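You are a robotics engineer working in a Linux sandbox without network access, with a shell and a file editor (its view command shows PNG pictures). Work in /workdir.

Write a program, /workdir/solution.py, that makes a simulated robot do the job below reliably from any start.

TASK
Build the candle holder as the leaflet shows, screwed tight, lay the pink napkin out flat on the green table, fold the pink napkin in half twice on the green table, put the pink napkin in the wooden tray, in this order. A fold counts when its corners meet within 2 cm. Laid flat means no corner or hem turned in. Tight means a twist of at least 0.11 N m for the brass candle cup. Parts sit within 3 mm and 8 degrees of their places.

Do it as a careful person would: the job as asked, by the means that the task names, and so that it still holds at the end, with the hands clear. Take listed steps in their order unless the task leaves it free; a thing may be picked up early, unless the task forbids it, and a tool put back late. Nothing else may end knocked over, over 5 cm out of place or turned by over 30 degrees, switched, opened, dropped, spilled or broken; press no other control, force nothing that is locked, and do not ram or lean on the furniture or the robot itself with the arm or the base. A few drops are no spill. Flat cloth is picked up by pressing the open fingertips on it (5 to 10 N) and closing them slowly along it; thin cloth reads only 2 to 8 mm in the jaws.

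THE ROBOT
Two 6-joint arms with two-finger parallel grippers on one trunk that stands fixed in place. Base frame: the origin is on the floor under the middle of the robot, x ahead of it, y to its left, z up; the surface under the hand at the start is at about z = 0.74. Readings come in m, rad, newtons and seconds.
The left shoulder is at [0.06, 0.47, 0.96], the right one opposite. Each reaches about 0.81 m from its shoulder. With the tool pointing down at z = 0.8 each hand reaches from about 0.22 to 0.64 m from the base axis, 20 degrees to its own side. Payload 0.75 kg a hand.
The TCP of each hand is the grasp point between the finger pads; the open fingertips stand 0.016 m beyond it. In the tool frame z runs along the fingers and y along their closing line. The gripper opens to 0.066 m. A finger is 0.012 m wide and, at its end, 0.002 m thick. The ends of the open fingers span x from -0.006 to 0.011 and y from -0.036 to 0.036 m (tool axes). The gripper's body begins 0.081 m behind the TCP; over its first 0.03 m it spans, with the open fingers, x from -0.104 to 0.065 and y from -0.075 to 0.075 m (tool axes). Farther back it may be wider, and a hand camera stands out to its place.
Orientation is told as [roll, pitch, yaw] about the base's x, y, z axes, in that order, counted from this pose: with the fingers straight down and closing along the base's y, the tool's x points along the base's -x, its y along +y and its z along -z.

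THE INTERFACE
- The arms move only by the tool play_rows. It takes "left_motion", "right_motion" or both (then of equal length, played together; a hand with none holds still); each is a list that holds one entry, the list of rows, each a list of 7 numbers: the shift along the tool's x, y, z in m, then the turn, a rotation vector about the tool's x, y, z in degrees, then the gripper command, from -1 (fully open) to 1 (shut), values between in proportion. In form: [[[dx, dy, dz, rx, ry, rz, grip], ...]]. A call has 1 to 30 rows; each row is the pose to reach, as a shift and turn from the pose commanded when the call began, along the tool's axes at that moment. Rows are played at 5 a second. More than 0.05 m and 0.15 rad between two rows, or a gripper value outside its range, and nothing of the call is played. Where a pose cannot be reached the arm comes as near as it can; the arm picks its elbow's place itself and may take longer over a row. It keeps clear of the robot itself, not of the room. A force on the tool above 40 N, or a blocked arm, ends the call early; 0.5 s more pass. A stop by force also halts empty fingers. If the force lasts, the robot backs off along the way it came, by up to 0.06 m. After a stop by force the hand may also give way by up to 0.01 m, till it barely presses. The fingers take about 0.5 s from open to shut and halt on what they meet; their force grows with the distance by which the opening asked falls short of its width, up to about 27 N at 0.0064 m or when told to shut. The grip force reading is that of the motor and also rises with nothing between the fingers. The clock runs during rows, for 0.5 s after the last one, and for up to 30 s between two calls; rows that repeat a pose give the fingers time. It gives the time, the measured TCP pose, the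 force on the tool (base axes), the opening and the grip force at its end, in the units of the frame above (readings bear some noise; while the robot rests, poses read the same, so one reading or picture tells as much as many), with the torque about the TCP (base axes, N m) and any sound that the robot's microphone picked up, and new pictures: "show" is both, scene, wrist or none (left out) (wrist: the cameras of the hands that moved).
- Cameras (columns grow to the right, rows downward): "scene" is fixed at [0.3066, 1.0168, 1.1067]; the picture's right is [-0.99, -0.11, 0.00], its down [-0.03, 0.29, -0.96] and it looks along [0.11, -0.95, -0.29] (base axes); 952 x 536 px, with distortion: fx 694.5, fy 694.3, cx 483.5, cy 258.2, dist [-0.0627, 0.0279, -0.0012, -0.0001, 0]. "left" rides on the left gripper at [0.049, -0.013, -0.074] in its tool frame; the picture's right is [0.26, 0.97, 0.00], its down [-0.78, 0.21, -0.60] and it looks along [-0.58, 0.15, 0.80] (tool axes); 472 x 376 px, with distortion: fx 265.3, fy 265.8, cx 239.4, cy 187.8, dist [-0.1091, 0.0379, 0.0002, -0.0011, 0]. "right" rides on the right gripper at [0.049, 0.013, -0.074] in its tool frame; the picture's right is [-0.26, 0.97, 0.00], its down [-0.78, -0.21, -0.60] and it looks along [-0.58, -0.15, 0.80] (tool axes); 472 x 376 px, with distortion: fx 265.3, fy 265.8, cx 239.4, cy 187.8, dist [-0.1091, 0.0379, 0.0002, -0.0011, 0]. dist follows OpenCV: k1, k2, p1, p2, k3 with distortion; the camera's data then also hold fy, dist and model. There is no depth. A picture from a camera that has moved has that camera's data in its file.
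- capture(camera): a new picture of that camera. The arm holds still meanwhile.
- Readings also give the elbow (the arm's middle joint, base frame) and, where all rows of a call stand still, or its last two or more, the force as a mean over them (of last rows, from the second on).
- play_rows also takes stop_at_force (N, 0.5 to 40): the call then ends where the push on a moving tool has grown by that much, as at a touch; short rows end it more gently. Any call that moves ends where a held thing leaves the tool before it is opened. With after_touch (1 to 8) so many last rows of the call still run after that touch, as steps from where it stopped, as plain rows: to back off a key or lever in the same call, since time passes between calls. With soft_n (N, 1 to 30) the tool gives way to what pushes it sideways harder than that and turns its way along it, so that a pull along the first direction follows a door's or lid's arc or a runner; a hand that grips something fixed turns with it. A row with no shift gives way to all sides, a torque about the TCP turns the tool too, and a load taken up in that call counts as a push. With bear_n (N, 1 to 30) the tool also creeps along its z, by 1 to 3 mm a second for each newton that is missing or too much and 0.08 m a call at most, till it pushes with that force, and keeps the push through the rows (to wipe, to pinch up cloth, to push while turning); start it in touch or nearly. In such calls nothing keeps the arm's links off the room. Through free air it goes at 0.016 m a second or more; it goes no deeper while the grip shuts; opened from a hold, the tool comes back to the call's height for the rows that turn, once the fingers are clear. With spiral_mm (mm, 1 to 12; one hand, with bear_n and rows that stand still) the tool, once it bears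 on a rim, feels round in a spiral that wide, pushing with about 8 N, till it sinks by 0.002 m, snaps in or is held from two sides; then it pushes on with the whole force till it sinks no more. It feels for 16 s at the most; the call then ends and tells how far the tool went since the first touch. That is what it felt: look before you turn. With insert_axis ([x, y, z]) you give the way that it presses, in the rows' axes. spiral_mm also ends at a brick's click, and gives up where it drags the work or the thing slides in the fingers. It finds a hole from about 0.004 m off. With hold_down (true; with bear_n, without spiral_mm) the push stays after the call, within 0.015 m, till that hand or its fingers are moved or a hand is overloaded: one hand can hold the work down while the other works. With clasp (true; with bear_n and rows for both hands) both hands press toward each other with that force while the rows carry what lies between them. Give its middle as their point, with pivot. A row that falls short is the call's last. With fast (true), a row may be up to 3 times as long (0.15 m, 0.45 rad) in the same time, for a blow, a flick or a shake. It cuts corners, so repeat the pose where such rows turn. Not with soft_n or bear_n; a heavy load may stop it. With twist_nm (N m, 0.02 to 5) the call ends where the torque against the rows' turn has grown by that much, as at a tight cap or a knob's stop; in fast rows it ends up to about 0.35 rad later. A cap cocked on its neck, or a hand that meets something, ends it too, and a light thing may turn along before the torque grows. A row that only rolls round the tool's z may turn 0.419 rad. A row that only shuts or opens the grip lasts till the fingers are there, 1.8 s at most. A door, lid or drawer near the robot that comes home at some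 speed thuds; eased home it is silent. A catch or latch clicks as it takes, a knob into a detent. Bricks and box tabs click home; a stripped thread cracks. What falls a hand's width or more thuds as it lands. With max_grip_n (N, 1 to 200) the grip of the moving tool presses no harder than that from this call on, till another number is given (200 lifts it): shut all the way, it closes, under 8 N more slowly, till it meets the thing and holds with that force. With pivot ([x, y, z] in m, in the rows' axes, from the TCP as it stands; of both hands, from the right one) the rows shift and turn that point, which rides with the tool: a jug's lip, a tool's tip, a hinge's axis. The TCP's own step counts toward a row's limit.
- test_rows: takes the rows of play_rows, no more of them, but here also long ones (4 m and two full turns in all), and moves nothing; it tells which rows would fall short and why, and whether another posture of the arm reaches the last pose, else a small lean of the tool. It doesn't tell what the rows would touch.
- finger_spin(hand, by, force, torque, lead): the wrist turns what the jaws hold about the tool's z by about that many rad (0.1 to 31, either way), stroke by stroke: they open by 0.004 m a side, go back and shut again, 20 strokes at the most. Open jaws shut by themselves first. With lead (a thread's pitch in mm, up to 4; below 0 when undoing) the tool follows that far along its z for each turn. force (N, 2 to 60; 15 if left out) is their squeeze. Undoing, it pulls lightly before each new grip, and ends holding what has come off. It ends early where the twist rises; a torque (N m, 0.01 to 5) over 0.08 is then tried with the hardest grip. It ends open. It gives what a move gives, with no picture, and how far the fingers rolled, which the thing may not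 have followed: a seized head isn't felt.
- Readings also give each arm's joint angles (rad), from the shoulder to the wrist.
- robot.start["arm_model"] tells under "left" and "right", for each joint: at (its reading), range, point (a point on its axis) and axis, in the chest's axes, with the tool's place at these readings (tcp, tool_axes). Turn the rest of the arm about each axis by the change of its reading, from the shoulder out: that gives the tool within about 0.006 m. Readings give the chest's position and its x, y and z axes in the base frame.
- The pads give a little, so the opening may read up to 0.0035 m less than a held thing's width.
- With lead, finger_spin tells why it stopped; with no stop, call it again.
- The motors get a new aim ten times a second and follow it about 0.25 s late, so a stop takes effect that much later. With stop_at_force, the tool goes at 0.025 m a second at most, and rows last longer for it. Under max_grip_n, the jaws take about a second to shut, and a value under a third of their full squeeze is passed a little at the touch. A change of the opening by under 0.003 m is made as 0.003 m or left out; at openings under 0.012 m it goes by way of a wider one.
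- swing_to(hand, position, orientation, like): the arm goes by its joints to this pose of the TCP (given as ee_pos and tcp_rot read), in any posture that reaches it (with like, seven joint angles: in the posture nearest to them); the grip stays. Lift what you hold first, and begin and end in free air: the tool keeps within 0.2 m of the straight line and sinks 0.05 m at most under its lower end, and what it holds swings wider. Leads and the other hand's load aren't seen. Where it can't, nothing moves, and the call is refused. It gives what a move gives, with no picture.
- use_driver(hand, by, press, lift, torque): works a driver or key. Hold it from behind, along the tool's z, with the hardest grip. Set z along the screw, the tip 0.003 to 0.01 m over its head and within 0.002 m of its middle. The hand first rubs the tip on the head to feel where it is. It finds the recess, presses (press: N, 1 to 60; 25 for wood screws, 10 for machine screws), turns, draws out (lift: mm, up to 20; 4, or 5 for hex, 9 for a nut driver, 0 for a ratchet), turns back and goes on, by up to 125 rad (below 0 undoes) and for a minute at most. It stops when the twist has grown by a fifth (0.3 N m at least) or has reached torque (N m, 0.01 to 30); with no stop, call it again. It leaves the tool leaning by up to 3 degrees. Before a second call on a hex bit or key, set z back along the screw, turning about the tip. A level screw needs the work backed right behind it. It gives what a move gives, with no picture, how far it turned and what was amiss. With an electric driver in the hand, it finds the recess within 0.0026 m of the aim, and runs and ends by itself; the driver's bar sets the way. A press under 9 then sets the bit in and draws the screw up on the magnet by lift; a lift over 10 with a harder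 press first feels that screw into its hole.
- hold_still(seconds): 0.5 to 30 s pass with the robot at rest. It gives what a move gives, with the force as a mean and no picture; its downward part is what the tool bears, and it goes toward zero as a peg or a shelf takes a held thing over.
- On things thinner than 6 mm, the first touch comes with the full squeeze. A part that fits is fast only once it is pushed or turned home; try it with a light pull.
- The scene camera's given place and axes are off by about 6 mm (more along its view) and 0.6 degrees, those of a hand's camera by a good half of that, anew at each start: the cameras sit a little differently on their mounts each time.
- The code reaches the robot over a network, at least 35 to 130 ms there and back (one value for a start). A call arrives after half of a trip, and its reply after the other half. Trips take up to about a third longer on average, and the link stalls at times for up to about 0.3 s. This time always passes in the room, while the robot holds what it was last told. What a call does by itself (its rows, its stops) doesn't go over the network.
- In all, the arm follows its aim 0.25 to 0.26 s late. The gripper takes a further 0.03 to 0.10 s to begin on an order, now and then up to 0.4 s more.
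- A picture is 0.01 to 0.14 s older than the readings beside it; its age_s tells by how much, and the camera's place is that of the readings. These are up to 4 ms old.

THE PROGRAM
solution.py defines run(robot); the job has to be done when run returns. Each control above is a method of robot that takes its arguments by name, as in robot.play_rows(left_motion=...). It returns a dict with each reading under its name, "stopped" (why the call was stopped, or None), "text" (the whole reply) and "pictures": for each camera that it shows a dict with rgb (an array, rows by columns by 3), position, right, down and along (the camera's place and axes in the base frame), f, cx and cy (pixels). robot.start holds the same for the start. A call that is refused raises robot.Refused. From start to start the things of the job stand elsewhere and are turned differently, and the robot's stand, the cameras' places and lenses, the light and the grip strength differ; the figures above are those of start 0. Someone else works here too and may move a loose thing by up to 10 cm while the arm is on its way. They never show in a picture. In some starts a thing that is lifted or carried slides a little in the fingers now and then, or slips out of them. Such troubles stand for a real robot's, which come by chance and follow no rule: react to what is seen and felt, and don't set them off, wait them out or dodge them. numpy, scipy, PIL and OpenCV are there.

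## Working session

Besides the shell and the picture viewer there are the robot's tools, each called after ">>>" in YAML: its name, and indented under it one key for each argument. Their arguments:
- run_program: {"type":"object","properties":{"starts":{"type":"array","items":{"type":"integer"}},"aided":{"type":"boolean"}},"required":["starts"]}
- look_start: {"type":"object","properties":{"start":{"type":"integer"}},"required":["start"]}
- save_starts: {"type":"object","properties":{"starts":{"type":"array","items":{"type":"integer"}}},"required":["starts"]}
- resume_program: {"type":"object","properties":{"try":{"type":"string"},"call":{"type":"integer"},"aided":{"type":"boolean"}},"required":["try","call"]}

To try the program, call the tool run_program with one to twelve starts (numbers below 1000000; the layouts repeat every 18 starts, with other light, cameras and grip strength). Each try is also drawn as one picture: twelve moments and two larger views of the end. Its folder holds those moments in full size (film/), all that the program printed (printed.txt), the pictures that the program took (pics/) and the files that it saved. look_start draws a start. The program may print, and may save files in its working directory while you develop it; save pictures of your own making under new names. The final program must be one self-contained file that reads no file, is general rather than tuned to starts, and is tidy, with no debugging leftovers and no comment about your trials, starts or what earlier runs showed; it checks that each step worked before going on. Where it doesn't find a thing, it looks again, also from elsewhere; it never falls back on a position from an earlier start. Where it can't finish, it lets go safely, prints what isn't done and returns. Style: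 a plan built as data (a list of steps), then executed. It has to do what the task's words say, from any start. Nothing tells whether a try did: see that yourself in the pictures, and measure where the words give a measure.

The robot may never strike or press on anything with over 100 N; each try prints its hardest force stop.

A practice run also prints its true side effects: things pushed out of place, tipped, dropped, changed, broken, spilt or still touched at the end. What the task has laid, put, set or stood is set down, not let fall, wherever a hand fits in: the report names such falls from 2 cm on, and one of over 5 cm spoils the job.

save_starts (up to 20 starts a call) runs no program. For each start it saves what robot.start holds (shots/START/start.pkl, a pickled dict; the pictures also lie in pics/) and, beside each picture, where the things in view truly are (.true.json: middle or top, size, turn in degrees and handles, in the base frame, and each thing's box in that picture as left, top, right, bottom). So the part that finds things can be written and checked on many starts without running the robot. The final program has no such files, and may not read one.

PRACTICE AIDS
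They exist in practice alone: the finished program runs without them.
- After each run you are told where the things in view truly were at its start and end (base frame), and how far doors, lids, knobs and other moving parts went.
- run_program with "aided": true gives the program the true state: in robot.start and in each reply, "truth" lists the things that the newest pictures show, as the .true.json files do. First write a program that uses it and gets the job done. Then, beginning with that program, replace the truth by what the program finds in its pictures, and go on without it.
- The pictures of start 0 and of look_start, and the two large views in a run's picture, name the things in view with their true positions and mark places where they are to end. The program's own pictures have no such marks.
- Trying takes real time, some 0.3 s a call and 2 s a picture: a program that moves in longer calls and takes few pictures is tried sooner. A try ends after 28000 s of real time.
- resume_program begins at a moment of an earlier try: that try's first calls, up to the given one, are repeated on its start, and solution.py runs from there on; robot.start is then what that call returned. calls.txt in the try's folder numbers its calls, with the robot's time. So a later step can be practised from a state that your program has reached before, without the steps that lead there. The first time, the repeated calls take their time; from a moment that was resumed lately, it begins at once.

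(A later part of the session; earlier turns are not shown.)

```bash
cd /workdir; ls; wc -l src/*.py; cat src/65_napkin.py
```

```text
__pycache__
dev
pics
runs
shots
solution.py
src
start0
v
   149 src/10_geometry.py
   396 src/20_robot.py
    81 src/25_planning.py
   240 src/30_calibration.py
    91 src/40_seeing.py
   244 src/50_parts_seeing.py
   455 src/55_holder.py
   120 src/60_napkin_seeing.py
   373 src/65_napkin.py
    58 src/80_plan.py
  2207 total
# --------------------------------------------------------------------------------------------
# Laying out, folding and putting away the napkin
# --------------------------------------------------------------------------------------------

NEAR, FAR = -1, 1       # the hem by which the napkin is swept out
HEM_GAP = 0.05          # of the fingers as they pinch a hem
HEM_SPAN = 0.208        # of the hands as they hold a hem taut
HEM_DROP = 0.28         # how far the napkin then hangs down, about
FOLD_DROP = 0.142       # and how far it hangs from a crease
EMPTY = 0.0008          # shut fingers read less than this if they hold no cloth


def drawn_back(arm, pose, height, way):
    """A pose raised, and moved toward the arm's shoulder but not over the stand."""
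    pos = pose[0] + np.r_[-way * toward(arm.bearing(pose[0])), height]
    return np.maximum(pos, [min(pose[0][0], 0.26), -np.inf, -np.inf]), pose[1]


def square(centre, angle):
    """The corners of the napkin lying flat, in the order of Napkin.quad."""
    return centre + SIDE / 2 * np.array([(-1, 1), (-1, -1), (1, -1), (1, 1)]) @ turn(UP * angle)[:2, :2].T


class Folder:
    """Both hands' work on the napkin."""

    def __init__(self, body, room, views):
        self.body, self.room = body, room
        self.napkin = Napkin(views, room.map.outline(grown(room.map.anywhere(is_pink) & ~room.map.anywhere(is_table), 2)).mean(0), 0.18)
        self.hem = NEAR         # by which it is swept out next
        self.site = None        # the centre and heading of the square where it is laid out

    # Seeing

    def look(self):
        """See the napkin anew from both sides, and from other places if it does not show whole."""
        body, centre = self.body, self.napkin.centre
        for fallback in ((0.42, 0.0), (0.5, -0.12), (0.5, 0.15), None):
            x, y = np.clip(centre, (0.38, -0.18), (0.52, 0.18))
            body.travel({arm: (at((x - 0.16, y + 0.24 * arm.side), 0.28), attitude(-1.2 * arm.side, -0.15))
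                         for arm in body.arms}, grip=-1)
            try:
                self.napkin = Napkin([body.view(arm) for arm in body.arms], (x, y))
            except Again:
                centre = fallback
                continue
            dev_look(self)
            if self.napkin.whole or norm(self.napkin.centre - centre) < 0.03:
                return self.napkin
            centre = self.napkin.centre
        raise Failed("the napkin is not to be seen")

    def look_at_tray(self):
        """Views of the tray from two sides."""
        arm, centre, views = self.body.right, self.room.tray[0] if self.room.tray else np.array([0.48, -0.33]), []
        for yaw in (0.9, -0.6):
            self.body.travel({arm: arm.reaching(at(centre - 0.08 * toward(yaw), 0.26), attitude(yaw, -0.2))}, grip=-1)
            views.append(self.body.view(arm))
        return views, centre

    def find_tray(self):
        tray = find_tray(*self.look_at_tray())
        say("W tray", tray, self.room.tray, self.body.robot.truth.get("wooden tray", {}).get("centre"))
        self.room.tray = tray or self.room.tray
        if not self.room.tray:
            raise Again("the tray is not to be seen")

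    # Planning

    def plan(self, stations, sway=2.4):
        """The cost and the poses for these stations, clear of all that stands on the table."""
        boxes = [Box(box.middle, box.axes, box.half + 0.008) for box in self.room.boxes()]
        return plan_hands(stations, [TABLE] + boxes, sway)

    def sites(self, half, run_up, easiest, work):
        """Centres and headings where a rectangle has room and the hands can do their work, the best first.

        The run-up lies beyond its side along the heading. The search starts from the sites that suit the
        arms best, each as x, y and heading. For a site, work gives the lists of stations that must be in reach.
        """
        ranked = []
        for (x, y, angle), dx, dy, swing in itertools.product(easiest, range(-2, 8), range(-5, 9), range(-2, 3)):
            site = np.array([x + 0.0125 * dx, y + 0.016 * dy]), angle + 0.1 * swing
            room, edge = self.room.clearance(*site, half)
            if room > 0.004 and edge > 0.015:
                beyond = self.room.clearance(site[0] + toward(site[1]) * half[0], site[1], (run_up, half[1] - 0.02))[0]
                tight = max(0.035 - room, 0) + max(0.03 - edge, 0) + 0.3 * max(0.01 - beyond, 0)
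                ranked.append((tight + 0.007 * norm([dx, dy, swing]), site))
        for _, site in sorted(ranked, key=lambda entry: entry[0])[:250]:
            if all(self.plan(job[::-1])[1] for job in work(site)):
                yield site

    def hem_stations(self, site, hem, span):
        """For the hands that hold a hem: to let the napkin hang, trail it over the site and spread the hem."""
        centre, angle = site
        steps = [(-0.21, HEM_DROP + 0.04, 0, 0.6), (-0.21, HEM_DROP + 0.02, 0, 0.6), (-0.14, HEM_DROP, 0, 0.6),
                 (-0.06, HEM_DROP - 0.025, 0, 0.6), (0.03, 0.13, 0, 0.3), (0.12, 0.02, 0, 0),
                 (0.123, 0.001, -0.026, 0), (0.157, 0.001, HEM_GAP + 0.037, 0)]
        return [in_line(self.body.arms, centre + toward(angle) * hem * way, across(toward(angle)), max(span + wider, 0.175),
                        height, angle + math.pi / 2, 0, slack) for way, height, wider, slack in steps]

    def corner_stations(self, corners, diagonal):
        """For shut fingers just inside the ends of one diagonal, of corners in the order of Napkin.quad."""
        left, right = corners[[0, 2] if diagonal else [3, 1]]
        return in_line(self.body.arms, (left + right) / 2, unit(left - right), norm(left - right) - 0.03, 0.001, math.pi / 2, 0, 0.6)

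    def crease_stations(self, site, span, steps):
        """For the hands that hold a crease across a site's heading. A span below zero swaps the hands."""
        centre, angle = site
        return [in_line(self.body.arms, centre + toward(angle) * way, across(toward(angle)), span, height, angle, tilt, slack)
                for way, height, tilt, slack in steps]

    def lifting(self, site, span):
        return self.crease_stations(site, span, [(0, 0.001, 0, 0), (0, FOLD_DROP + 0.03, 0, 0.9)])

    def laying(self, site, span, slack):
        """Stations to trail the hanging halves over a site and lay their crease along its side."""
        return self.crease_stations(site, span, [(0.15, FOLD_DROP + 0.028, 0, 0.9), (0.14, FOLD_DROP + 0.01, 0, 0.9),
                                                 (0.04, FOLD_DROP - 0.035, 0.25, 0.9), (-0.055, 0.013, 0.5, slack)])

    # Moving

    def come_down(self, poses, gap, press):
        """Bring the fingertips down on the cloth from above and press; an idle hand is parked."""
        body = self.body
        body.travel({arm: drawn_back(arm, poses[arm], 0.16, 0.07) if arm in poses else park_pose(arm) for arm in body.arms})
        body.move({arm: [drawn_back(arm, pose, 0.14, 0.02), raised(pose, 0.025)] for arm, pose in poses.items()}, grip=grip_for(gap))
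        body.move({arm: [raised(pose, 0.007)] for arm, pose in poses.items()}, speed=0.05)
        body.follow({arm: [raised(pose, 0.003), pose, pose, pose] for arm, pose in poses.items()}, press=[0, 0, press / 2, press])

    def rise(self, arms, shift=(0, 0)):
        """Lift the hands off the cloth and apart."""
        self.body.move({arm: [(arm.pos + np.r_[shift, 0.05], arm.rot)] for arm in arms}, speed=0.1)
        self.body.move({arm: [drawn_back(arm, arm.pose, 0.09, 0.02), drawn_back(arm, arm.pose, 0.11, 0.07)] for arm in arms})

    def pinch(self, poses, gap, press):
        """Pinch up the cloth under the fingertips, and make sure that each hand has it."""
        body = self.body
        self.come_down(poses, gap, press)
        f = [round(arm.force[2]) for arm in poses]
        body.still(poses, [grip_for(width) for width in np.r_[np.arange(gap - 0.005, 0.012, -0.005), 0, 0]])
        w = [arm.width for arm in poses]
        body.follow({arm: [pose, pose, raised(pose, 0.002)] for arm, pose in poses.items()}, grip=1, press=[press / 2, press / 4, 0])
        body.move({arm: [raised(pose, 0.025)] for arm, pose in poses.items()}, speed=0.08)
        say("W pinch", f, w, [arm.width for arm in poses])
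        if min(arm.width for arm in poses) < EMPTY:
            body.move({arm: [raised(pose, 0.008)] for arm, pose in poses.items()}, speed=0.08)
            self.release(poses)
            raise Again("the fingers have not got the napkin")

    def carry(self, path, speed, rest=0):
        """Carry the cloth through a list of {arm: pose}. Tells whether each hand still has it."""
        if self.body.move(legs(path), speed=speed, rest=rest):
            self.body.move(legs(path[-1:]), speed=speed)
        say("W carried", [arm.width for arm in path[0]], dev_corners(self.body))
        return min(arm.width for arm in path[0]) > EMPTY

    def release(self, arms, shift=(0, 0)):
        self.body.still(arms, [grip_for(0.02), grip_for(0.033)])
        self.rise(arms, shift)

    def drag(self, start, end):
        """Press shut fingers on the cloth and slide it over the table."""
        self.come_down(start, 0, 2.5)
        for _ in range(3):
            self.body.move(legs([end]), speed=0.06, press=2.5)
            if max(norm((pose[0] - arm.pos)[:2]) for arm, pose in end.items()) < 0.004:
                break
        self.rise(end)

    def tug(self, places, shift):
        """Slide the napkin with one hand, by the first of these places where a hand can do that."""
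        for xy in places:
            poses = min((self.plan([{arm: Station(at(xy + share * shift, 0.001), math.pi / 2, 0, 0.6)} for share in (0, 1)])
                         for arm in self.body.arms), key=lambda plan: plan[0])[1]
            if poses:
                say("W tug", xy, shift)
                return self.drag(*poses)
        raise Failed("the napkin is out of reach")

    # Steps

    def uncover(self):
        """Pull the napkin off any part that lies under it."""
        for part in PARTS:
            xy = self.room.places[part]
            for _ in range(3):
                cloth = self.napkin.map.xy[self.napkin.map.anywhere(is_pink) & grown(self.napkin.mask, -5)]
                far = np.linalg.norm(cloth - xy, axis=1)
                if far.min() > part.radius + 0.003:
                    break
                way = unit(self.napkin.centre - xy)
                order = np.argsort(np.linalg.norm(cloth - xy - way * (part.radius + 0.03), axis=1))
                self.tug(cloth[order[:3000:300]], 0.06 * way)
                self.look()
        self.body.travel({arm: park_pose(arm) for arm in self.body.arms})

    def choose_site(self):
        """Find the square where the napkin is to be laid out."""
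        def work(site):
            return ([self.hem_stations(site, hem, HEM_SPAN) for hem in (NEAR, FAR)]
                    + [[self.corner_stations(square(*site), diagonal)] for diagonal in (0, 1)])

        self.site = next(self.sites((SIDE / 2, SIDE / 2), 0.05, [(0.412, 0, 0)], work), None)
        say("W site", self.site)
        if not self.site:
            raise Failed("there is no room to lay out the napkin")

    def plan_sweep(self, hem):
        """Poses to take the napkin by the likeliest ends of a hem that the hands can reach, and sweep it out; or None."""
        arms, napkin, (centre, angle) = self.body.arms, self.napkin, self.site
        for (first, last), swing in itertools.product(napkin.hems(hem * toward(angle))[:80], (0, 0.3, 0.6)):
            places, lines = np.stack([napkin.spot(first + 30), napkin.spot(last - 30)][::-hem], 1)
            askew = np.array([wrap(heading(hem * line) - angle - math.pi / 2) for line in lines])
            closings = angle + math.pi / 2 + askew - np.clip(askew, -swing, swing)
            pinch = {arm: Station(at(xy, 0.001), closing) for arm, xy, closing in zip(arms, places, closings)}
            if not self.plan([pinch])[1]:
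                continue
            span = np.clip((last - first) * napkin.map.step - 0.095, 0.175, HEM_SPAN)
            middle, chord = places.mean(0), places[0] - places[1]
            lift = [in_line(arms, middle - 0.015 * hem * toward(angle), unit(chord), min(span, norm(chord) + 0.02), 0.07, 0, 0, 0.45),
                    in_line(arms, (middle + centre - 0.21 * hem * toward(angle)) / 2, across(toward(angle)), span, 0.27, angle + math.pi / 2, 0, 0.6)]
            for arm, closing in zip(arms, closings):
                lift[0][arm].closing = (closing + angle + math.pi / 2) / 2
            poses = self.plan([pinch] + lift + self.hem_stations(self.site, hem, span))[1]
            if poses:
                say("W sweep", hem, last - first, swing, *places)
                for arm in arms:      # a leaning hand holds the pinched ridge up or down
                    ridge = poses[0][arm][1].T @ np.r_[across(hem * toward(pinch[arm].closing)), 0]
                    for own in poses[4:7]:
                        own[arm] = raised(own[arm], -0.032 * (own[arm][1] @ ridge)[2])
                return poses
        return None

    def sweep(self, poses):
        """Lift the napkin by a hem, trail it over the table, and spread that hem as the fingers open."""
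        body = self.body
        self.pinch(poses[0], HEM_GAP, 7)
        self.carry(poses[1:5], 0.15, rest=3)
        self.carry(poses[5:9], 0.14)
        self.carry(poses[9:10], 0.05)
        body.follow({arm: [pose] * 2 for arm, pose in poses[9].items()}, press=[1, 2])
        body.follow({arm: [between(poses[9][arm], poses[10][arm], k / 8) for k in range(1, 9)] for arm in body.arms},
                    grip=[grip_for(width) for width in np.minimum(0.014 + 0.0072 * np.arange(8), 0.05)], press=2)
        self.rise(body.arms)

    def square_up(self):
        """Draw the ends of the slacker diagonal out to where they belong."""
        quad, (centre, angle) = self.napkin.quad, self.site
        spokes = quad - quad.mean(0)
        own = heading([dot(spokes, square(0, 0)).sum(), dot(spokes, square(0, math.pi / 2)).sum()])
        diagonal = int(self.napkin.diagonals.argmin() == 0)
        for share in (0.2, 0.6, 1.0):
            site = quad.mean(0) + share * (centre - quad.mean(0)), own + share * (angle - own)
            poses = self.plan([self.corner_stations(corners, diagonal) for corners in (quad, square(*site))])[1]
            if poses and (min(self.room.clearance(*site, (SIDE / 2, SIDE / 2))) > 0.008 or share == 1):
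                say("W square", diagonal, share, site)
                return self.drag(*poses)

    def lay_flat(self):
        """Sweep the napkin out by its near and far hems in turn, and draw it square, until it lies flat.

        A hem that was pinched stays a little short. The near one comes last, as it ends inside the folds.
        """
        napkin = self.look()
        for _ in range(12):
            hem = self.hem
            poses = self.plan_sweep(hem) or self.plan_sweep(hem := -hem)
            if not poses:
                inner = napkin.rim[::40] + 0.02 * unit(napkin.centre - napkin.rim[::40])
                way = unit(self.site[0] - napkin.centre)
                self.tug(inner[np.argsort(-inner @ way)], 0.1 * way)
                napkin = self.look()
                continue
            self.sweep(poses)
            self.hem, napkin = -hem, self.look()
            for least in (0.75, 0.82, 0.9, 0.93):
                if hem == FAR or napkin.is_flat() or napkin.area < least * SIDE ** 2:
                    break
                self.square_up()
                napkin = self.look()
            if hem == NEAR and napkin.is_flat():
                return
        raise Failed("the napkin does not come to lie flat")

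    def fold(self, poses, angle, gap, press):
        """Pinch a crease, lift it so that the halves hang together, and lay them down."""
        self.pinch(poses[0], gap, press)
        self.carry(poses[1:-2], 0.12, rest=3)
        self.carry(poses[-2:], 0.12)
        self.release(self.body.arms, -0.015 * toward(angle))

    def plan_fold(self, start, span, sites, slack):
        """Poses to fold across the heading of start, onto the first site that the hands can go on to; and its heading."""
        for site in itertools.islice(sites, 20):
            midway = (start[0] + site[0] + 0.15 * toward(site[1])) / 2, (start[1] + site[1]) / 2
            poses = self.plan(self.lifting(start, span) + self.lifting(midway, span)[1:] + self.laying(site, span, slack))[1]
            if poses:
                say("W fold", start, site, span)
                return poses, site[1]
        raise Undone("the napkin lies out of reach for folding")

    def fold_once(self):
        """Fold the far half onto the near one, and lay them aslant, so that both hands reach the next crease."""
        def work(site):
            second = self.lifting((site[0] + [0.008, 0], site[1] + math.pi / 2), math.copysign(SIDE / 2 - 0.032, -site[1]))
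            return [second, self.laying(site, SIDE - 0.032, 0)]

        if not self.napkin.is_flat():
            raise Undone("the napkin does not lie flat")
        near_left, near_right, far_right, far_left = quad = self.napkin.quad
        line = (near_left + far_left - near_right - far_right) / 2
        sites = self.sites((SIDE / 4, SIDE / 2), 0.06, [(0.425, -0.065, -0.3), (0.425, 0.08, 0.3)], work)
        self.fold(*self.plan_fold((quad.mean(0), heading(line) - math.pi / 2), norm(line) - 0.032, sites, 0), 0.045, 7)
        if not self.look().is_folded(SIDE / 2, SIDE):
            raise Undone("the halves of the napkin do not meet")

    def fold_again(self):
        """Fold both layers in half, with the new crease toward the tray."""
        napkin = self.napkin
        if not napkin.is_folded(SIDE / 2, SIDE) or napkin.sizes[0] > napkin.sizes[1]:
            raise Undone("the napkin does not lie folded in half")
        angle = napkin.angle + math.pi / 2
        start = napkin.middle + 0.003 * toward(angle), angle
        span = min((napkin.sizes[0] - 0.032) * np.array([1, -1]), key=lambda span: self.plan(self.lifting(start, span))[0])
        easiest = (0.385, -0.07, math.pi / 2 - 0.35) if span > 0 else (0.385, 0.1, math.pi / 2 + 0.5)
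        sites = self.sites((SIDE / 4, SIDE / 4), 0.07, [easiest], lambda site: [self.laying(site, span, 0.45), self.tray_pinch(site)])
        self.fold(*self.plan_fold(start, span, sites, 0.45), OPENING, 10)
        if not self.look().is_folded(SIDE / 2, SIDE / 2):
            raise Undone("the quarters of the napkin do not meet")

    def tray_pinch(self, site):
        centre, angle = site
        return [{self.body.right: Station(at(centre - 0.065 * toward(angle), 0.001), angle + math.pi / 2)}]

    def put_in_tray(self):
        arm, napkin = self.body.right, self.napkin
        if not napkin.is_folded(SIDE / 2, SIDE / 2):
            raise Undone("the napkin does not lie folded twice")
        kind = dev_variant(self.body)
        centre, angle = self.room.tray
        lead, way = toward(napkin.angle - math.pi / 2), toward(angle - math.pi / 2)
        edge = napkin.middle + lead * napkin.sizes[1] / 2
        gap, press, drop, back, front, tilt = 0.045, 9, 0.15, 0.085, 0.078, 0
        if kind in (0, 1):
            xy, closing, last = edge - 0.013 * lead, napkin.angle, angle
        elif kind in (2, 3):
            xy, closing, last, gap, drop, front, tilt = edge - 0.02 * lead, napkin.angle + math.pi / 2, angle + math.pi / 2, 0.05, 0.135, 0.07, 0.3
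        else:
            corner = edge - toward(napkin.angle) * napkin.sizes[0] / 2
            lead, way = toward(napkin.angle - 0.75 * math.pi), toward(angle - 0.75 * math.pi)
            xy, closing, last, gap, drop, back, front = corner - 0.026 * lead, heading(lead) + math.pi / 2, heading(way) + math.pi / 2, 0.045, 0.2, 0.12, 0.1
        S = lambda p, h, c, t=0, s=0.45: {arm: Station(at(p, h), c, t, s)}
        if kind in (0, 2, 4):
            stations = [S(xy, 0.001, closing, 0, 0), S(xy - 0.03 * lead, drop * 0.65, closing), S(xy - 0.05 * lead, drop + 0.05, closing), S(centre - back * way, drop + 0.05, last),
                        S(centre - (back - 0.005) * way, drop + 0.015, last), S(centre - (back - 0.06) * way, drop - 0.015, last, tilt / 2), S(centre + front * way, 0.018, last, tilt, 0.3)]
        else:
            stations = [S(xy, 0.001, closing, 0, 0), S(xy - 0.02 * lead, 0.06, closing), S(xy - 0.02 * lead, 0.09, closing), S(centre - 0.14 * way, 0.09, last),
                        S(centre - 0.05 * way, 0.085, last), S(centre + 0.03 * way, 0.06, last, tilt / 2), S(centre + front * way, 0.018, last, tilt, 0.3)]
        poses = self.plan(stations)[1]
        say("W carry kind", kind, bool(poses))
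        if not poses:
            raise Failed("the folded napkin is out of reach")
        self.pinch(poses[0], gap, press)
        self.carry(poses[1:3], 0.1)
        self.carry(poses[3:5], 0.1, rest=2)
        self.carry(poses[5:], 0.1)
        self.release([arm])
        views, centre = self.look_at_tray()
        self.napkin = Napkin(views, centre)
        dev_look(self)
```

```bash
cd /workdir; cat src/20_robot.py src/25_planning.py
```

```text
# --------------------------------------------------------------------------------------------
# Arms and cameras
# --------------------------------------------------------------------------------------------

class Arm:
    """One arm: its kinematics, the errors of its readings, and its last state."""

    JOINTS = [0, 1, 3, 4, 5, 6]
    UPPER_ARM = 0.306
    FOREARM = 0.3
    HAND = 0.2          # from the wrist to the TCP
    REACH = 0.588       # from the shoulder to the wrist, a little short of a stretched elbow
    LOWEST = 0.06       # the elbow stays this far over the shoulder, short of that joint's stop
    SAG = np.array([0, 0.04, 0.023, 0.035, 0.05, 0])                    # rad a joint gives per metre of the hand's lever
    GIVE = np.array([0.007, 0.0038, 0.0029, 0.012, 0.012, 0])           # rad a joint gives per N m
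    STICK = np.array([0.0042, 0.0098, 0.0078, 0.001, 0.001, 0.003])     # rad a joint trails its command, for friction

    def __init__(self, name, start):
        model = start["arm_model"][name]
        self.name = name
        self.side = 1 if name == "left" else -1
        self.base = np.array(start["chest position"])
        self.axes = np.array([unit(model["axis"][j]) for j in self.JOINTS])
        self.points = np.array(model["point"])[self.JOINTS]
        self.zero = np.array(model["at"])[self.JOINTS]
        self.limits = np.array(model["range"])[self.JOINTS]
        self.tcp = np.array(model["tcp"])
        left, _, right = np.linalg.svd(np.array(model["tool_axes"]).T)
        self.tool = left @ right
        self.shoulder = self.base + self.points[1]
        self.offsets = np.zeros(6)      # true joint angles less their readings
        self.mount = np.zeros(6)        # the camera's shift on its mount and its turn about the fingertips
        self.table = np.zeros(3)        # the table's colour in the camera
        self.lead = np.zeros(6)         # how far each joint's command is ahead of it
        self.load = np.zeros(6)         # and how much farther, to press the tool down
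        self.aim = np.zeros(6)          # the joint angles that the last row was meant to reach
        self.read(start)
        self.grip = grip_for(self.width)
        self.resync()

    def chain(self, q):
        """Joint axes, points on them, and the tool's position and orientation at these angles."""
        rot, pos, axes, points = np.eye(3), self.base, [], []
        for axis, point, angle in zip(self.axes, self.points, q - self.zero):
            axes.append(rot @ axis)
            points.append(rot @ point + pos)
            rot = rot @ turn(axis * angle)
            pos = points[-1] - rot @ point
        return np.array(axes), np.array(points), rot @ self.tcp + pos, rot @ self.tool

    def solve(self, pos, rot, q):
        """Joint angles near q that put the tool at this pose, or as near to it as they get."""
        for _ in range(40):
            axes, points, now_pos, now_rot = self.chain(q)
            miss = np.r_[pos - now_pos, turn_of(rot @ now_rot.T)]
            if np.abs(miss).max() < 2e-6:
                break
            jacobian = np.c_[np.cross(axes, now_pos - points), axes].T
            step = np.linalg.solve(jacobian.T @ jacobian + 1e-5 * np.eye(6), jacobian.T @ miss)
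            q = q + step * min(1.0, 0.3 / max(np.abs(step).max(), 1e-9))
            q[2] = max(q[2], self.limits[2, 0] + 0.1)
        return q

    def read(self, reply):
        roll, pitch, yaw = reply[self.name + "_tcp_rot"]
        rot = turn([0, 0, yaw]) @ turn([0, pitch, 0]) @ turn([roll, 0, 0]) @ DOWN
        self.reading = (np.array(reply[self.name + "_ee_pos"]), rot)
        self.q = self.solve(*self.reading, np.array(reply[self.name + "_joint angles"])[self.JOINTS])
        self.width = reply[self.name + "_width"]
        self.force = np.array(reply.get(self.name + "_mean force", reply[self.name + "_force"]))
        self.torque = np.array(reply[self.name + "_torque"])

    def sag(self, q):
        axes, points, tcp, tool = self.chain(q)
        return self.SAG * np.cross(axes, tcp - 0.09 * tool[:, 2] - points)[:, 2]

    def resync(self):
        """Reckon the commanded orientation, along whose axes rows are told, from the reading."""
        self.commanded = self.chain(self.q + self.sag(self.q))[3]

    def slacken(self):
        """Take it that the command lies where the arm has come to rest."""
        self.lead, self.load = np.zeros(6), np.zeros(6)

    @property
    def pose(self):
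        """Where the tool truly is."""
        return self.chain(self.q + self.offsets)[2:]

    @property
    def pos(self):
        return self.pose[0]

    @property
    def rot(self):
        return self.pose[1]

    @property
    def tip(self):
        pos, rot = self.pose
        return pos + TIP * rot[:, 2]

    def forearm(self, wrist):
        """The elbow's axis and the forearm's direction, with the wrist at this place or these places."""
        line = wrist - self.shoulder
        far = np.linalg.norm(line, axis=-1, keepdims=True)
        hinge = unit(np.cross(UP, line))
        bend = np.arccos(np.clip((self.FOREARM ** 2 + far ** 2 - self.UPPER_ARM ** 2) / (2 * self.FOREARM * far), -1, 1))
        return hinge, (np.cos(bend) * line + np.sin(bend) * np.cross(hinge, line)) / far

    def wrist(self, pos, rot):
        """The wrist's place, the forearm's roll and the wrist's pitch and roll, for a pose or for poses."""
        closing, pointing = rot[..., 1], rot[..., 2]
        place = pos - self.HAND * pointing
        hinge, forearm = self.forearm(place)
        axis = np.cross(forearm, pointing)
        angles = [np.arctan2(dot(np.cross(hinge, axis), forearm), dot(hinge, axis)),
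                  np.arctan2(np.linalg.norm(axis, axis=-1), dot(forearm, pointing)),
                  np.arctan2(dot(np.cross(axis, closing), pointing), dot(axis, closing))]
        return np.concatenate([place, np.stack(angles, -1)], -1)

    def pose_of(self, wrist):
        """The pose that belongs to a wrist's place and angles."""
        hinge, forearm = self.forearm(wrist[:3])
        axis = turn(forearm * wrist[3]) @ hinge
        pointing = turn(axis * wrist[4]) @ forearm
        closing = turn(pointing * wrist[5]) @ axis
        return wrist[:3] + self.HAND * pointing, np.stack([np.cross(closing, pointing), closing, pointing], 1)

    def glide(self, a, b, share):
        """The pose a share of the way from a to b, with the wrist on a straight line and its joints turning evenly."""
        return self.pose_of((1 - share) * self.wrist(*a) + share * self.wrist(*b))

    def reaches(self, pos, rot):
        """Whether a pose is in reach and clear of the stand, with the wrist not straight and no joint near a stop."""
        wrist = self.wrist(pos, rot)
        far = np.linalg.norm(wrist[..., :3] - self.shoulder, axis=-1)
        elbow = wrist[..., :3] - self.FOREARM * self.forearm(wrist[..., :3])[1] - self.shoulder
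        clear = ((pos[..., 0] > 0.225) | (pos[..., 2] > 0.9)) & (hand_box((pos, rot)).gap(STAND) > 0)
        return (clear & (far > 0.22) & (far < self.REACH) & (elbow[..., 2] > self.LOWEST) & (np.abs(wrist[..., 3]) < 1.45)
                & (wrist[..., 4] > 0.3) & (wrist[..., 4] < 2.0) & (np.abs(wrist[..., 5]) < 2.9))

    def follows(self, *path):
        """Whether every pose along these straight legs is in reach, with no wrist roll past its stop."""
        poses = [between(a, b, share) for a, b in zip(path, path[1:]) for share in np.linspace(0, 1, 7)]
        return (all(self.reaches(*pose) for pose in poses)
                and np.abs(np.diff([self.wrist(*pose)[5] for pose in poses])).max() < 2)

    def bearing(self, xy):
        return heading(np.asarray(xy)[:2] - self.shoulder[:2])

    def leaning(self, tip, yaw, most=0.8):
        """The most upright pose that puts the fingertips at tip with this yaw, or None."""
        for lean in np.arange(0, most + 0.001, 0.025):
            rot = attitude(yaw, lean)
            if self.reaches(tip - TIP * rot[:, 2], rot):
                return tip - TIP * rot[:, 2], rot
        return None

    def reaching(self, tip, rot, most=1.25):
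        """The pose with the fingertips at tip that is tilted least from rot, outward, to be in reach; or None."""
        hinge = np.r_[-across(toward(self.bearing(tip))), 0]
        for tilt in np.arange(0, most + 0.001, 0.025):
            tilted = turn(hinge * tilt) @ rot
            if self.reaches(tip - TIP * tilted[:, 2], tilted):
                return tip - TIP * tilted[:, 2], tilted
        return None

    def rows(self, poses, grips, presses):
        """The rows that lead through these true poses with these downward forces.

        Each joint is led by what its friction holds back and by what it gives under the force. Rows count
        from the last command, which the readings give away only while the tool presses on nothing.
        """
        q, lead, rows = self.aim if self.load.any() else self.q, self.lead, []
        start = self.chain(q + self.sag(q) + lead + self.load)[2:]
        if not self.load.any() and norm(turn_of(self.commanded @ start[1].T)) > 0.06:
            self.resync()
        turned_at = q + self.load
        for pose, grip, press in zip(poses, grips, presses):
            q = self.solve(*pose, q + self.offsets) - self.offsets
            axes, points, tcp, tool = self.chain(q)
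            self.load = -press * self.GIVE * np.cross(axes, tcp + TIP * tool[:, 2] - points)[:, 2]
            moves = np.abs(q + self.load - turned_at) > 0.0012
            lead = np.where(moves, self.STICK * np.sign(q + self.load - turned_at), lead)
            turned_at = np.where(moves, q + self.load, turned_at)
            pos, rot = self.chain(q + self.sag(q) + lead + self.load)[2:]
            shift = self.commanded.T @ (pos - start[0])
            swing = self.commanded.T @ turn_of(rot @ start[1].T)
            rows.append([*shift, *np.degrees(swing), grip])
        self.aim, self.lead = q, lead
        return rows


def halved(rows):
    """The arms' rows, with more put in wherever a step would be too long."""
    table = np.array(list(rows.values()))
    while True:
        steps = np.diff(table[..., :6], axis=1, prepend=0)
        long = ((np.linalg.norm(steps[..., :3], axis=2) > 0.049) | (np.linalg.norm(steps[..., 3:], axis=2) > 8.4)).any(0)
        if not long.any():
            return dict(zip(rows, table))
        middles = table - np.pad(steps, ((0, 0), (0, 0), (0, 1))) / 2
        table = np.insert(table, np.flatnonzero(long), middles[:, long], axis=1)


def grip_for(width):
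    """The gripper command for this gap."""
    return float(np.clip(1 - 2 * width / OPENING, -1, 1))


class View:
    """A picture with its camera. The place of a hand's camera follows that arm's calibration."""

    def __init__(self, picture, arm=None):
        self.rgb = np.ascontiguousarray(picture["rgb"])
        self.size = np.array(self.rgb.shape[1::-1])
        self.matrix = np.array([[picture["f"], 0, picture["cx"]],
                                [0, picture.get("fy", picture["f"]), picture["cy"]], [0, 0, 1.0]])
        self.dist = np.array(picture.get("dist", np.zeros(5)), float)
        left, _, right = np.linalg.svd(np.stack([picture[k] for k in ("right", "down", "along")], 1))
        self.told = (np.array(picture["position"], float), left @ right)
        self.arm = arm
        if arm:
            self.joints = arm.chain(arm.q)
            self.width = arm.width
        self.place()

    def free(self):
        """The pixels that the fingers leave free."""
        return ~finger_mask(self, 4)

    def tint(self):
        """The log colours, less those of the table."""
        return log_colour(self.rgb) - self.arm.table

    def placed(self, offsets, mount):
        """The camera's pose, given these errors of the joints and of its mount."""
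        axes, points, tcp, tool = self.joints
        tip, twist = tcp + TIP * tool[:, 2], turn(tool @ mount[3:])
        pos, rot = tip + twist @ (self.told[0] - tip) + tool @ mount[:3], twist @ self.told[1]
        for j in range(5, -1, -1):
            swing = turn(axes[j] * offsets[j])
            pos, rot = points[j] + swing @ (pos - points[j]), swing @ rot
        return pos, rot

    def place(self):
        arm = self.arm
        self.pos, self.rot = self.placed(arm.offsets, arm.mount) if arm else self.told

    def project(self, points):
        """Pixels of base-frame points; far outside the picture for what the camera cannot see."""
        local = (np.asarray(points, float) - self.pos) @ self.rot
        flat = local[..., :2] / np.maximum(local[..., 2:], 1e-6)
        x, y = flat[..., 0], flat[..., 1]
        r2 = np.minimum(x * x + y * y, 4.0)
        k1, k2, p1, p2, k3 = self.dist
        gain = 1 + r2 * (k1 + r2 * (k2 + r2 * k3))
        u = x * gain + 2 * p1 * x * y + p2 * (r2 + 2 * x * x)
        v = y * gain + p1 * (r2 + 2 * y * y) + 2 * p2 * x * y
        pixels = np.stack([u, v], -1) * np.diag(self.matrix)[:2] + self.matrix[:2, 2]
        return np.where(r2[..., None] < 4.0, pixels, -1e4)

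    def local_rays(self, pixels):
        pixels = np.asarray(pixels, float)
        flat = cv2.undistortPoints(pixels.reshape(-1, 1, 2), self.matrix, self.dist)[:, 0]
        rays = np.c_[flat, np.ones(len(flat))]
        return (rays / np.linalg.norm(rays, axis=1, keepdims=True)).reshape(*pixels.shape[:-1], 3)

    def rays(self, pixels):
        return self.local_rays(pixels) @ self.rot.T

    def ground(self, pixels, height=0.0):
        """Where the rays of these pixels meet the level at this height over the table."""
        rays = self.rays(pixels)
        return self.pos + rays * ((TABLE_Z + height - self.pos[2]) / np.minimum(rays[..., 2:], -1e-3))

    def sample(self, image, points):
        """Values of an image of this view at the pixels of a 2-D array of points."""
        pixels = self.project(points).astype(np.float32)
        return cv2.remap(image, pixels[..., 0], pixels[..., 1], cv2.INTER_LINEAR)


class Body:
    """The robot's two arms, moved in true base-frame poses."""

    def __init__(self, robot):
        self.robot = robot
        self.left, self.right = self.arms = [Arm(name, robot.start) for name in ("left", "right")]
        self.reply = robot.start

    def take(self, reply):
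        self.reply = reply
        for arm in self.arms:
            arm.read(reply)
        return reply

    def view(self, arm=None):
        """A new picture from an arm's camera, or from the scene camera."""
        name = arm.name if arm else "scene"
        return View(self.robot.capture(camera=name)["pictures"][name], arm)

    def play(self, rows, **options):
        """Play rows, given for each arm; tells why the call was stopped, or None."""
        motions = {arm.name + "_motion": [np.array(own, float).tolist()] for arm, own in rows.items()}
        try:
            stopped = self.take(self.robot.play_rows(**motions, **options))["stopped"]
        except self.robot.Refused as refusal:
            for arm in rows:
                arm.slacken()
            raise Again(f"the robot refuses a move: {refusal}")
        for arm, own in rows.items():
            swing = np.radians(own[-1][3:6])
            arm.grip = own[-1][6]
            arm.commanded = arm.commanded @ turn(swing)
            if stopped:
                arm.slacken()
                if norm(swing) > 0.02:
                    arm.resync()
        return stopped

    def follow(self, poses, grip=None, press=0.0, **options):
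        """Move arms together through their poses, one a row. Grip and press are numbers, or lists by row."""
        total = len(next(iter(poses.values())))
        size = math.ceil(total / math.ceil(total / 20))
        for first in range(0, total, size):
            part = slice(first, first + size)
            rows = {arm: arm.rows(own[part], np.resize(arm.grip if grip is None else grip, total)[part],
                                  np.resize(press, total)[part]) for arm, own in poses.items()}
            stopped = self.play(halved(rows), **options)
            if stopped:
                return stopped
            for arm, own in poses.items():
                if not arm.load.any():
                    arm.lead = np.clip(arm.aim + arm.lead - arm.q, -arm.STICK, arm.STICK)
                goal = own[part][-1]
                if norm(goal[0] - arm.pos) > 0.03 or norm(turn_of(goal[1] @ arm.rot.T)) > 0.2:
                    arm.slacken()
                    stopped = "the arm falls short"
                    say("W SHORT", arm.name, goal[0], arm.pos)
            if stopped:
                return stopped
        return None

    def move(self, paths, speed=0.2, rest=0, **options):
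        """Move arms together along straight legs through their lists of poses, equal in number."""
        poses = {arm: [] for arm in paths}
        last = {arm: arm.pose for arm in paths}
        for leg in zip(*paths.values()):
            goal = dict(zip(paths, leg))
            count = max(max(norm(goal[arm][0] - last[arm][0]) * 5 / speed,
                            norm(turn_of(goal[arm][1] @ last[arm][1].T)) / 0.11) for arm in paths)
            count = max(1, math.ceil(count))
            for arm in paths:
                poses[arm] += [between(last[arm], goal[arm], (k + 1) / count) for k in range(count)]
            last = goal
        return self.follow({arm: own + own[-1:] * rest for arm, own in poses.items()}, **options)

    def travel(self, goals, speed=0.25, **options):
        """Move arms through free air to their poses, however far their wrists have to turn."""
        starts = {arm: arm.pose for arm in goals}
        shares = np.linspace(0, 1, 9)
        paths = {arm: [arm.glide(starts[arm], goals[arm], share) for share in shares] for arm in goals}
        step = max(max(norm(b[0] - a[0]) * 5 / speed, norm(turn_of(b[1] @ a[1].T)) / 0.135)
                   for path in paths.values() for a, b in zip(path, path[1:]))
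        count = max(1, math.ceil(8 * step))
        return self.follow({arm: [arm.glide(starts[arm], goals[arm], (k + 1) / count) for k in range(count)]
                            for arm in goals}, **options)

    def go(self, arm, *path, **options):
        return self.move({arm: path}, **options)

    def still(self, arms, grips, **options):
        """Rows that only work the fingers."""
        return self.play({arm: [[0, 0, 0, 0, 0, 0, grip] for grip in grips] for arm in arms}, **options)

    def roll(self, arm, angle, step=0.4, grip=None, **options):
        """Turn only the last joint, by this much a row."""
        count = math.ceil(abs(angle) / step)
        arm.aim = arm.aim - np.r_[np.zeros(5), angle]
        grip = arm.grip if grip is None else grip
        return self.play({arm: [[0, 0, 0, 0, 0, math.degrees(angle) * (k + 1) / count, grip] for k in range(count)]}, **options)

    def settle(self, goals, within=0.001, tries=4):
        """Bring arms to their poses against the friction of their joints."""
        for _ in range(tries):
            off = {arm: [pose] for arm, pose in goals.items()
                   if norm(pose[0] - arm.pos) > within or norm(turn_of(pose[1] @ arm.rot.T)) > 12 * within}
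            if not off:
                return True
            self.move(off, speed=0.1)
        return False


# --------------------------------------------------------------------------------------------
# Planning how the hands hold cloth
# --------------------------------------------------------------------------------------------

LEANS = np.arange(-1.2, 1.21, 0.1)
LEANED = np.array([attitude(0, lean) for lean in LEANS])


class Station:
    """A place for the fingertips, with their closing line level along a heading or tilted toward it.

    The hand is free to lean about that line, and to tilt by up to slack more or less.
    """

    def __init__(self, tip, closing, tilt=0.0, slack=0.0):
        self.tip, self.closing, self.tilt, self.slack = np.array(tip, float), closing, tilt, slack

    def choices(self, arm, flip, obstacles):
        """For each lean, the cost, position and orientation of an arm's best pose, with its hand this way round."""
        tilts = np.arange(-self.slack, self.slack + 0.01, 0.15)
        tilts -= tilts[np.abs(tilts).argmin()]
        hinge = np.r_[-across(toward(self.closing)), 0]
        leaned = turn(UP * (self.closing + flip * math.pi / 2)) @ LEANED
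        rot = np.array([turn(hinge * (self.tilt + tilt)) for tilt in tilts])[:, None] @ leaned
        pos = tipped(self.tip, rot)[0]
        good = arm.reaches(pos, rot)
        for box in obstacles:
            good[good] = hand_box((pos[good], rot[good])).gap(box) > 0.005
        cost = np.where(good, np.add.outer(1.5 * tilts ** 2, LEANS ** 2) + 0.03 * arm.wrist(pos, rot)[..., 5] ** 2, np.inf)
        best = cost.argmin(0), np.arange(len(LEANS))
        return cost[best], pos[best], rot[best]


def joint_cost(choices):
    """The cost of the arms' choices taken together, by their leans; infinite where the hands would meet."""
    cost = functools.reduce(np.add.outer, [own[0] for own in choices]).copy()
    if len(choices) == 2:
        picks = np.nonzero(np.isfinite(cost))
        first, second = (hand_box((pos[pick], rot[pick])) for (_, pos, rot), pick in zip(choices, picks))
        cost[picks] += np.where(first.gap(second) > 0.02, 0, np.inf)
    return cost


def plan_hands(stations, obstacles, sway):
    """Poses for a list of {arm: Station}: their cost and a list of {arm: pose}, or infinity and None.

    From one station to the next, the lean of a hand changes by no more than sway.
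    """
    arms, best = list(stations[0]), (math.inf, None)
    choices = functools.cache(lambda k, arm, flip: stations[k][arm].choices(arm, flip, obstacles))
    change = np.subtract.outer(LEANS, LEANS)
    change = np.where(np.abs(change) < sway + 0.01, 0.3 * change ** 2, np.inf)
    for flips in itertools.product((1, -1), repeat=len(arms)):
        totals, reached = [], 0.0
        while len(totals) < len(stations) and np.isfinite(reached).any():
            reached = reached + joint_cost([choices(len(totals), *key) for key in zip(arms, flips)])
            totals.append(reached)
            for _ in arms:
                reached = (reached[..., None] + change).min(-2).T
        if not totals[-1].min() / len(stations) < best[0]:
            continue
        poses, ahead = [], 0.0
        for k in reversed(range(len(stations))):
            picks = np.unravel_index((totals[k] + ahead).argmin(), totals[k].shape)
            ahead = functools.reduce(np.add.outer, [change[pick] for pick in picks])
            poses.insert(0, {arm: tuple(own[pick] for own in choices(k, arm, flip)[1:]) for arm, flip, pick in zip(arms, flips, picks)})
        if np.abs(np.diff([[arm.wrist(*own[arm])[5] for arm in arms] for own in poses], axis=0)).max(initial=0) < 2:
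            best = totals[-1].min() / len(stations), poses
    return best


def in_line(arms, middle, line, span, height, closing, tilt=0.0, slack=0.0):
    """Stations for both hands, a span apart on a line that runs from the right hand to the left."""
    return {arm: Station(at(middle + line * arm.side * span / 2, height), closing, tilt, slack) for arm in arms}


def legs(poses):
    """A list of {arm: pose} as {arm: list of poses}."""
    return {arm: [own[arm] for own in poses] for arm in poses[0]}
```

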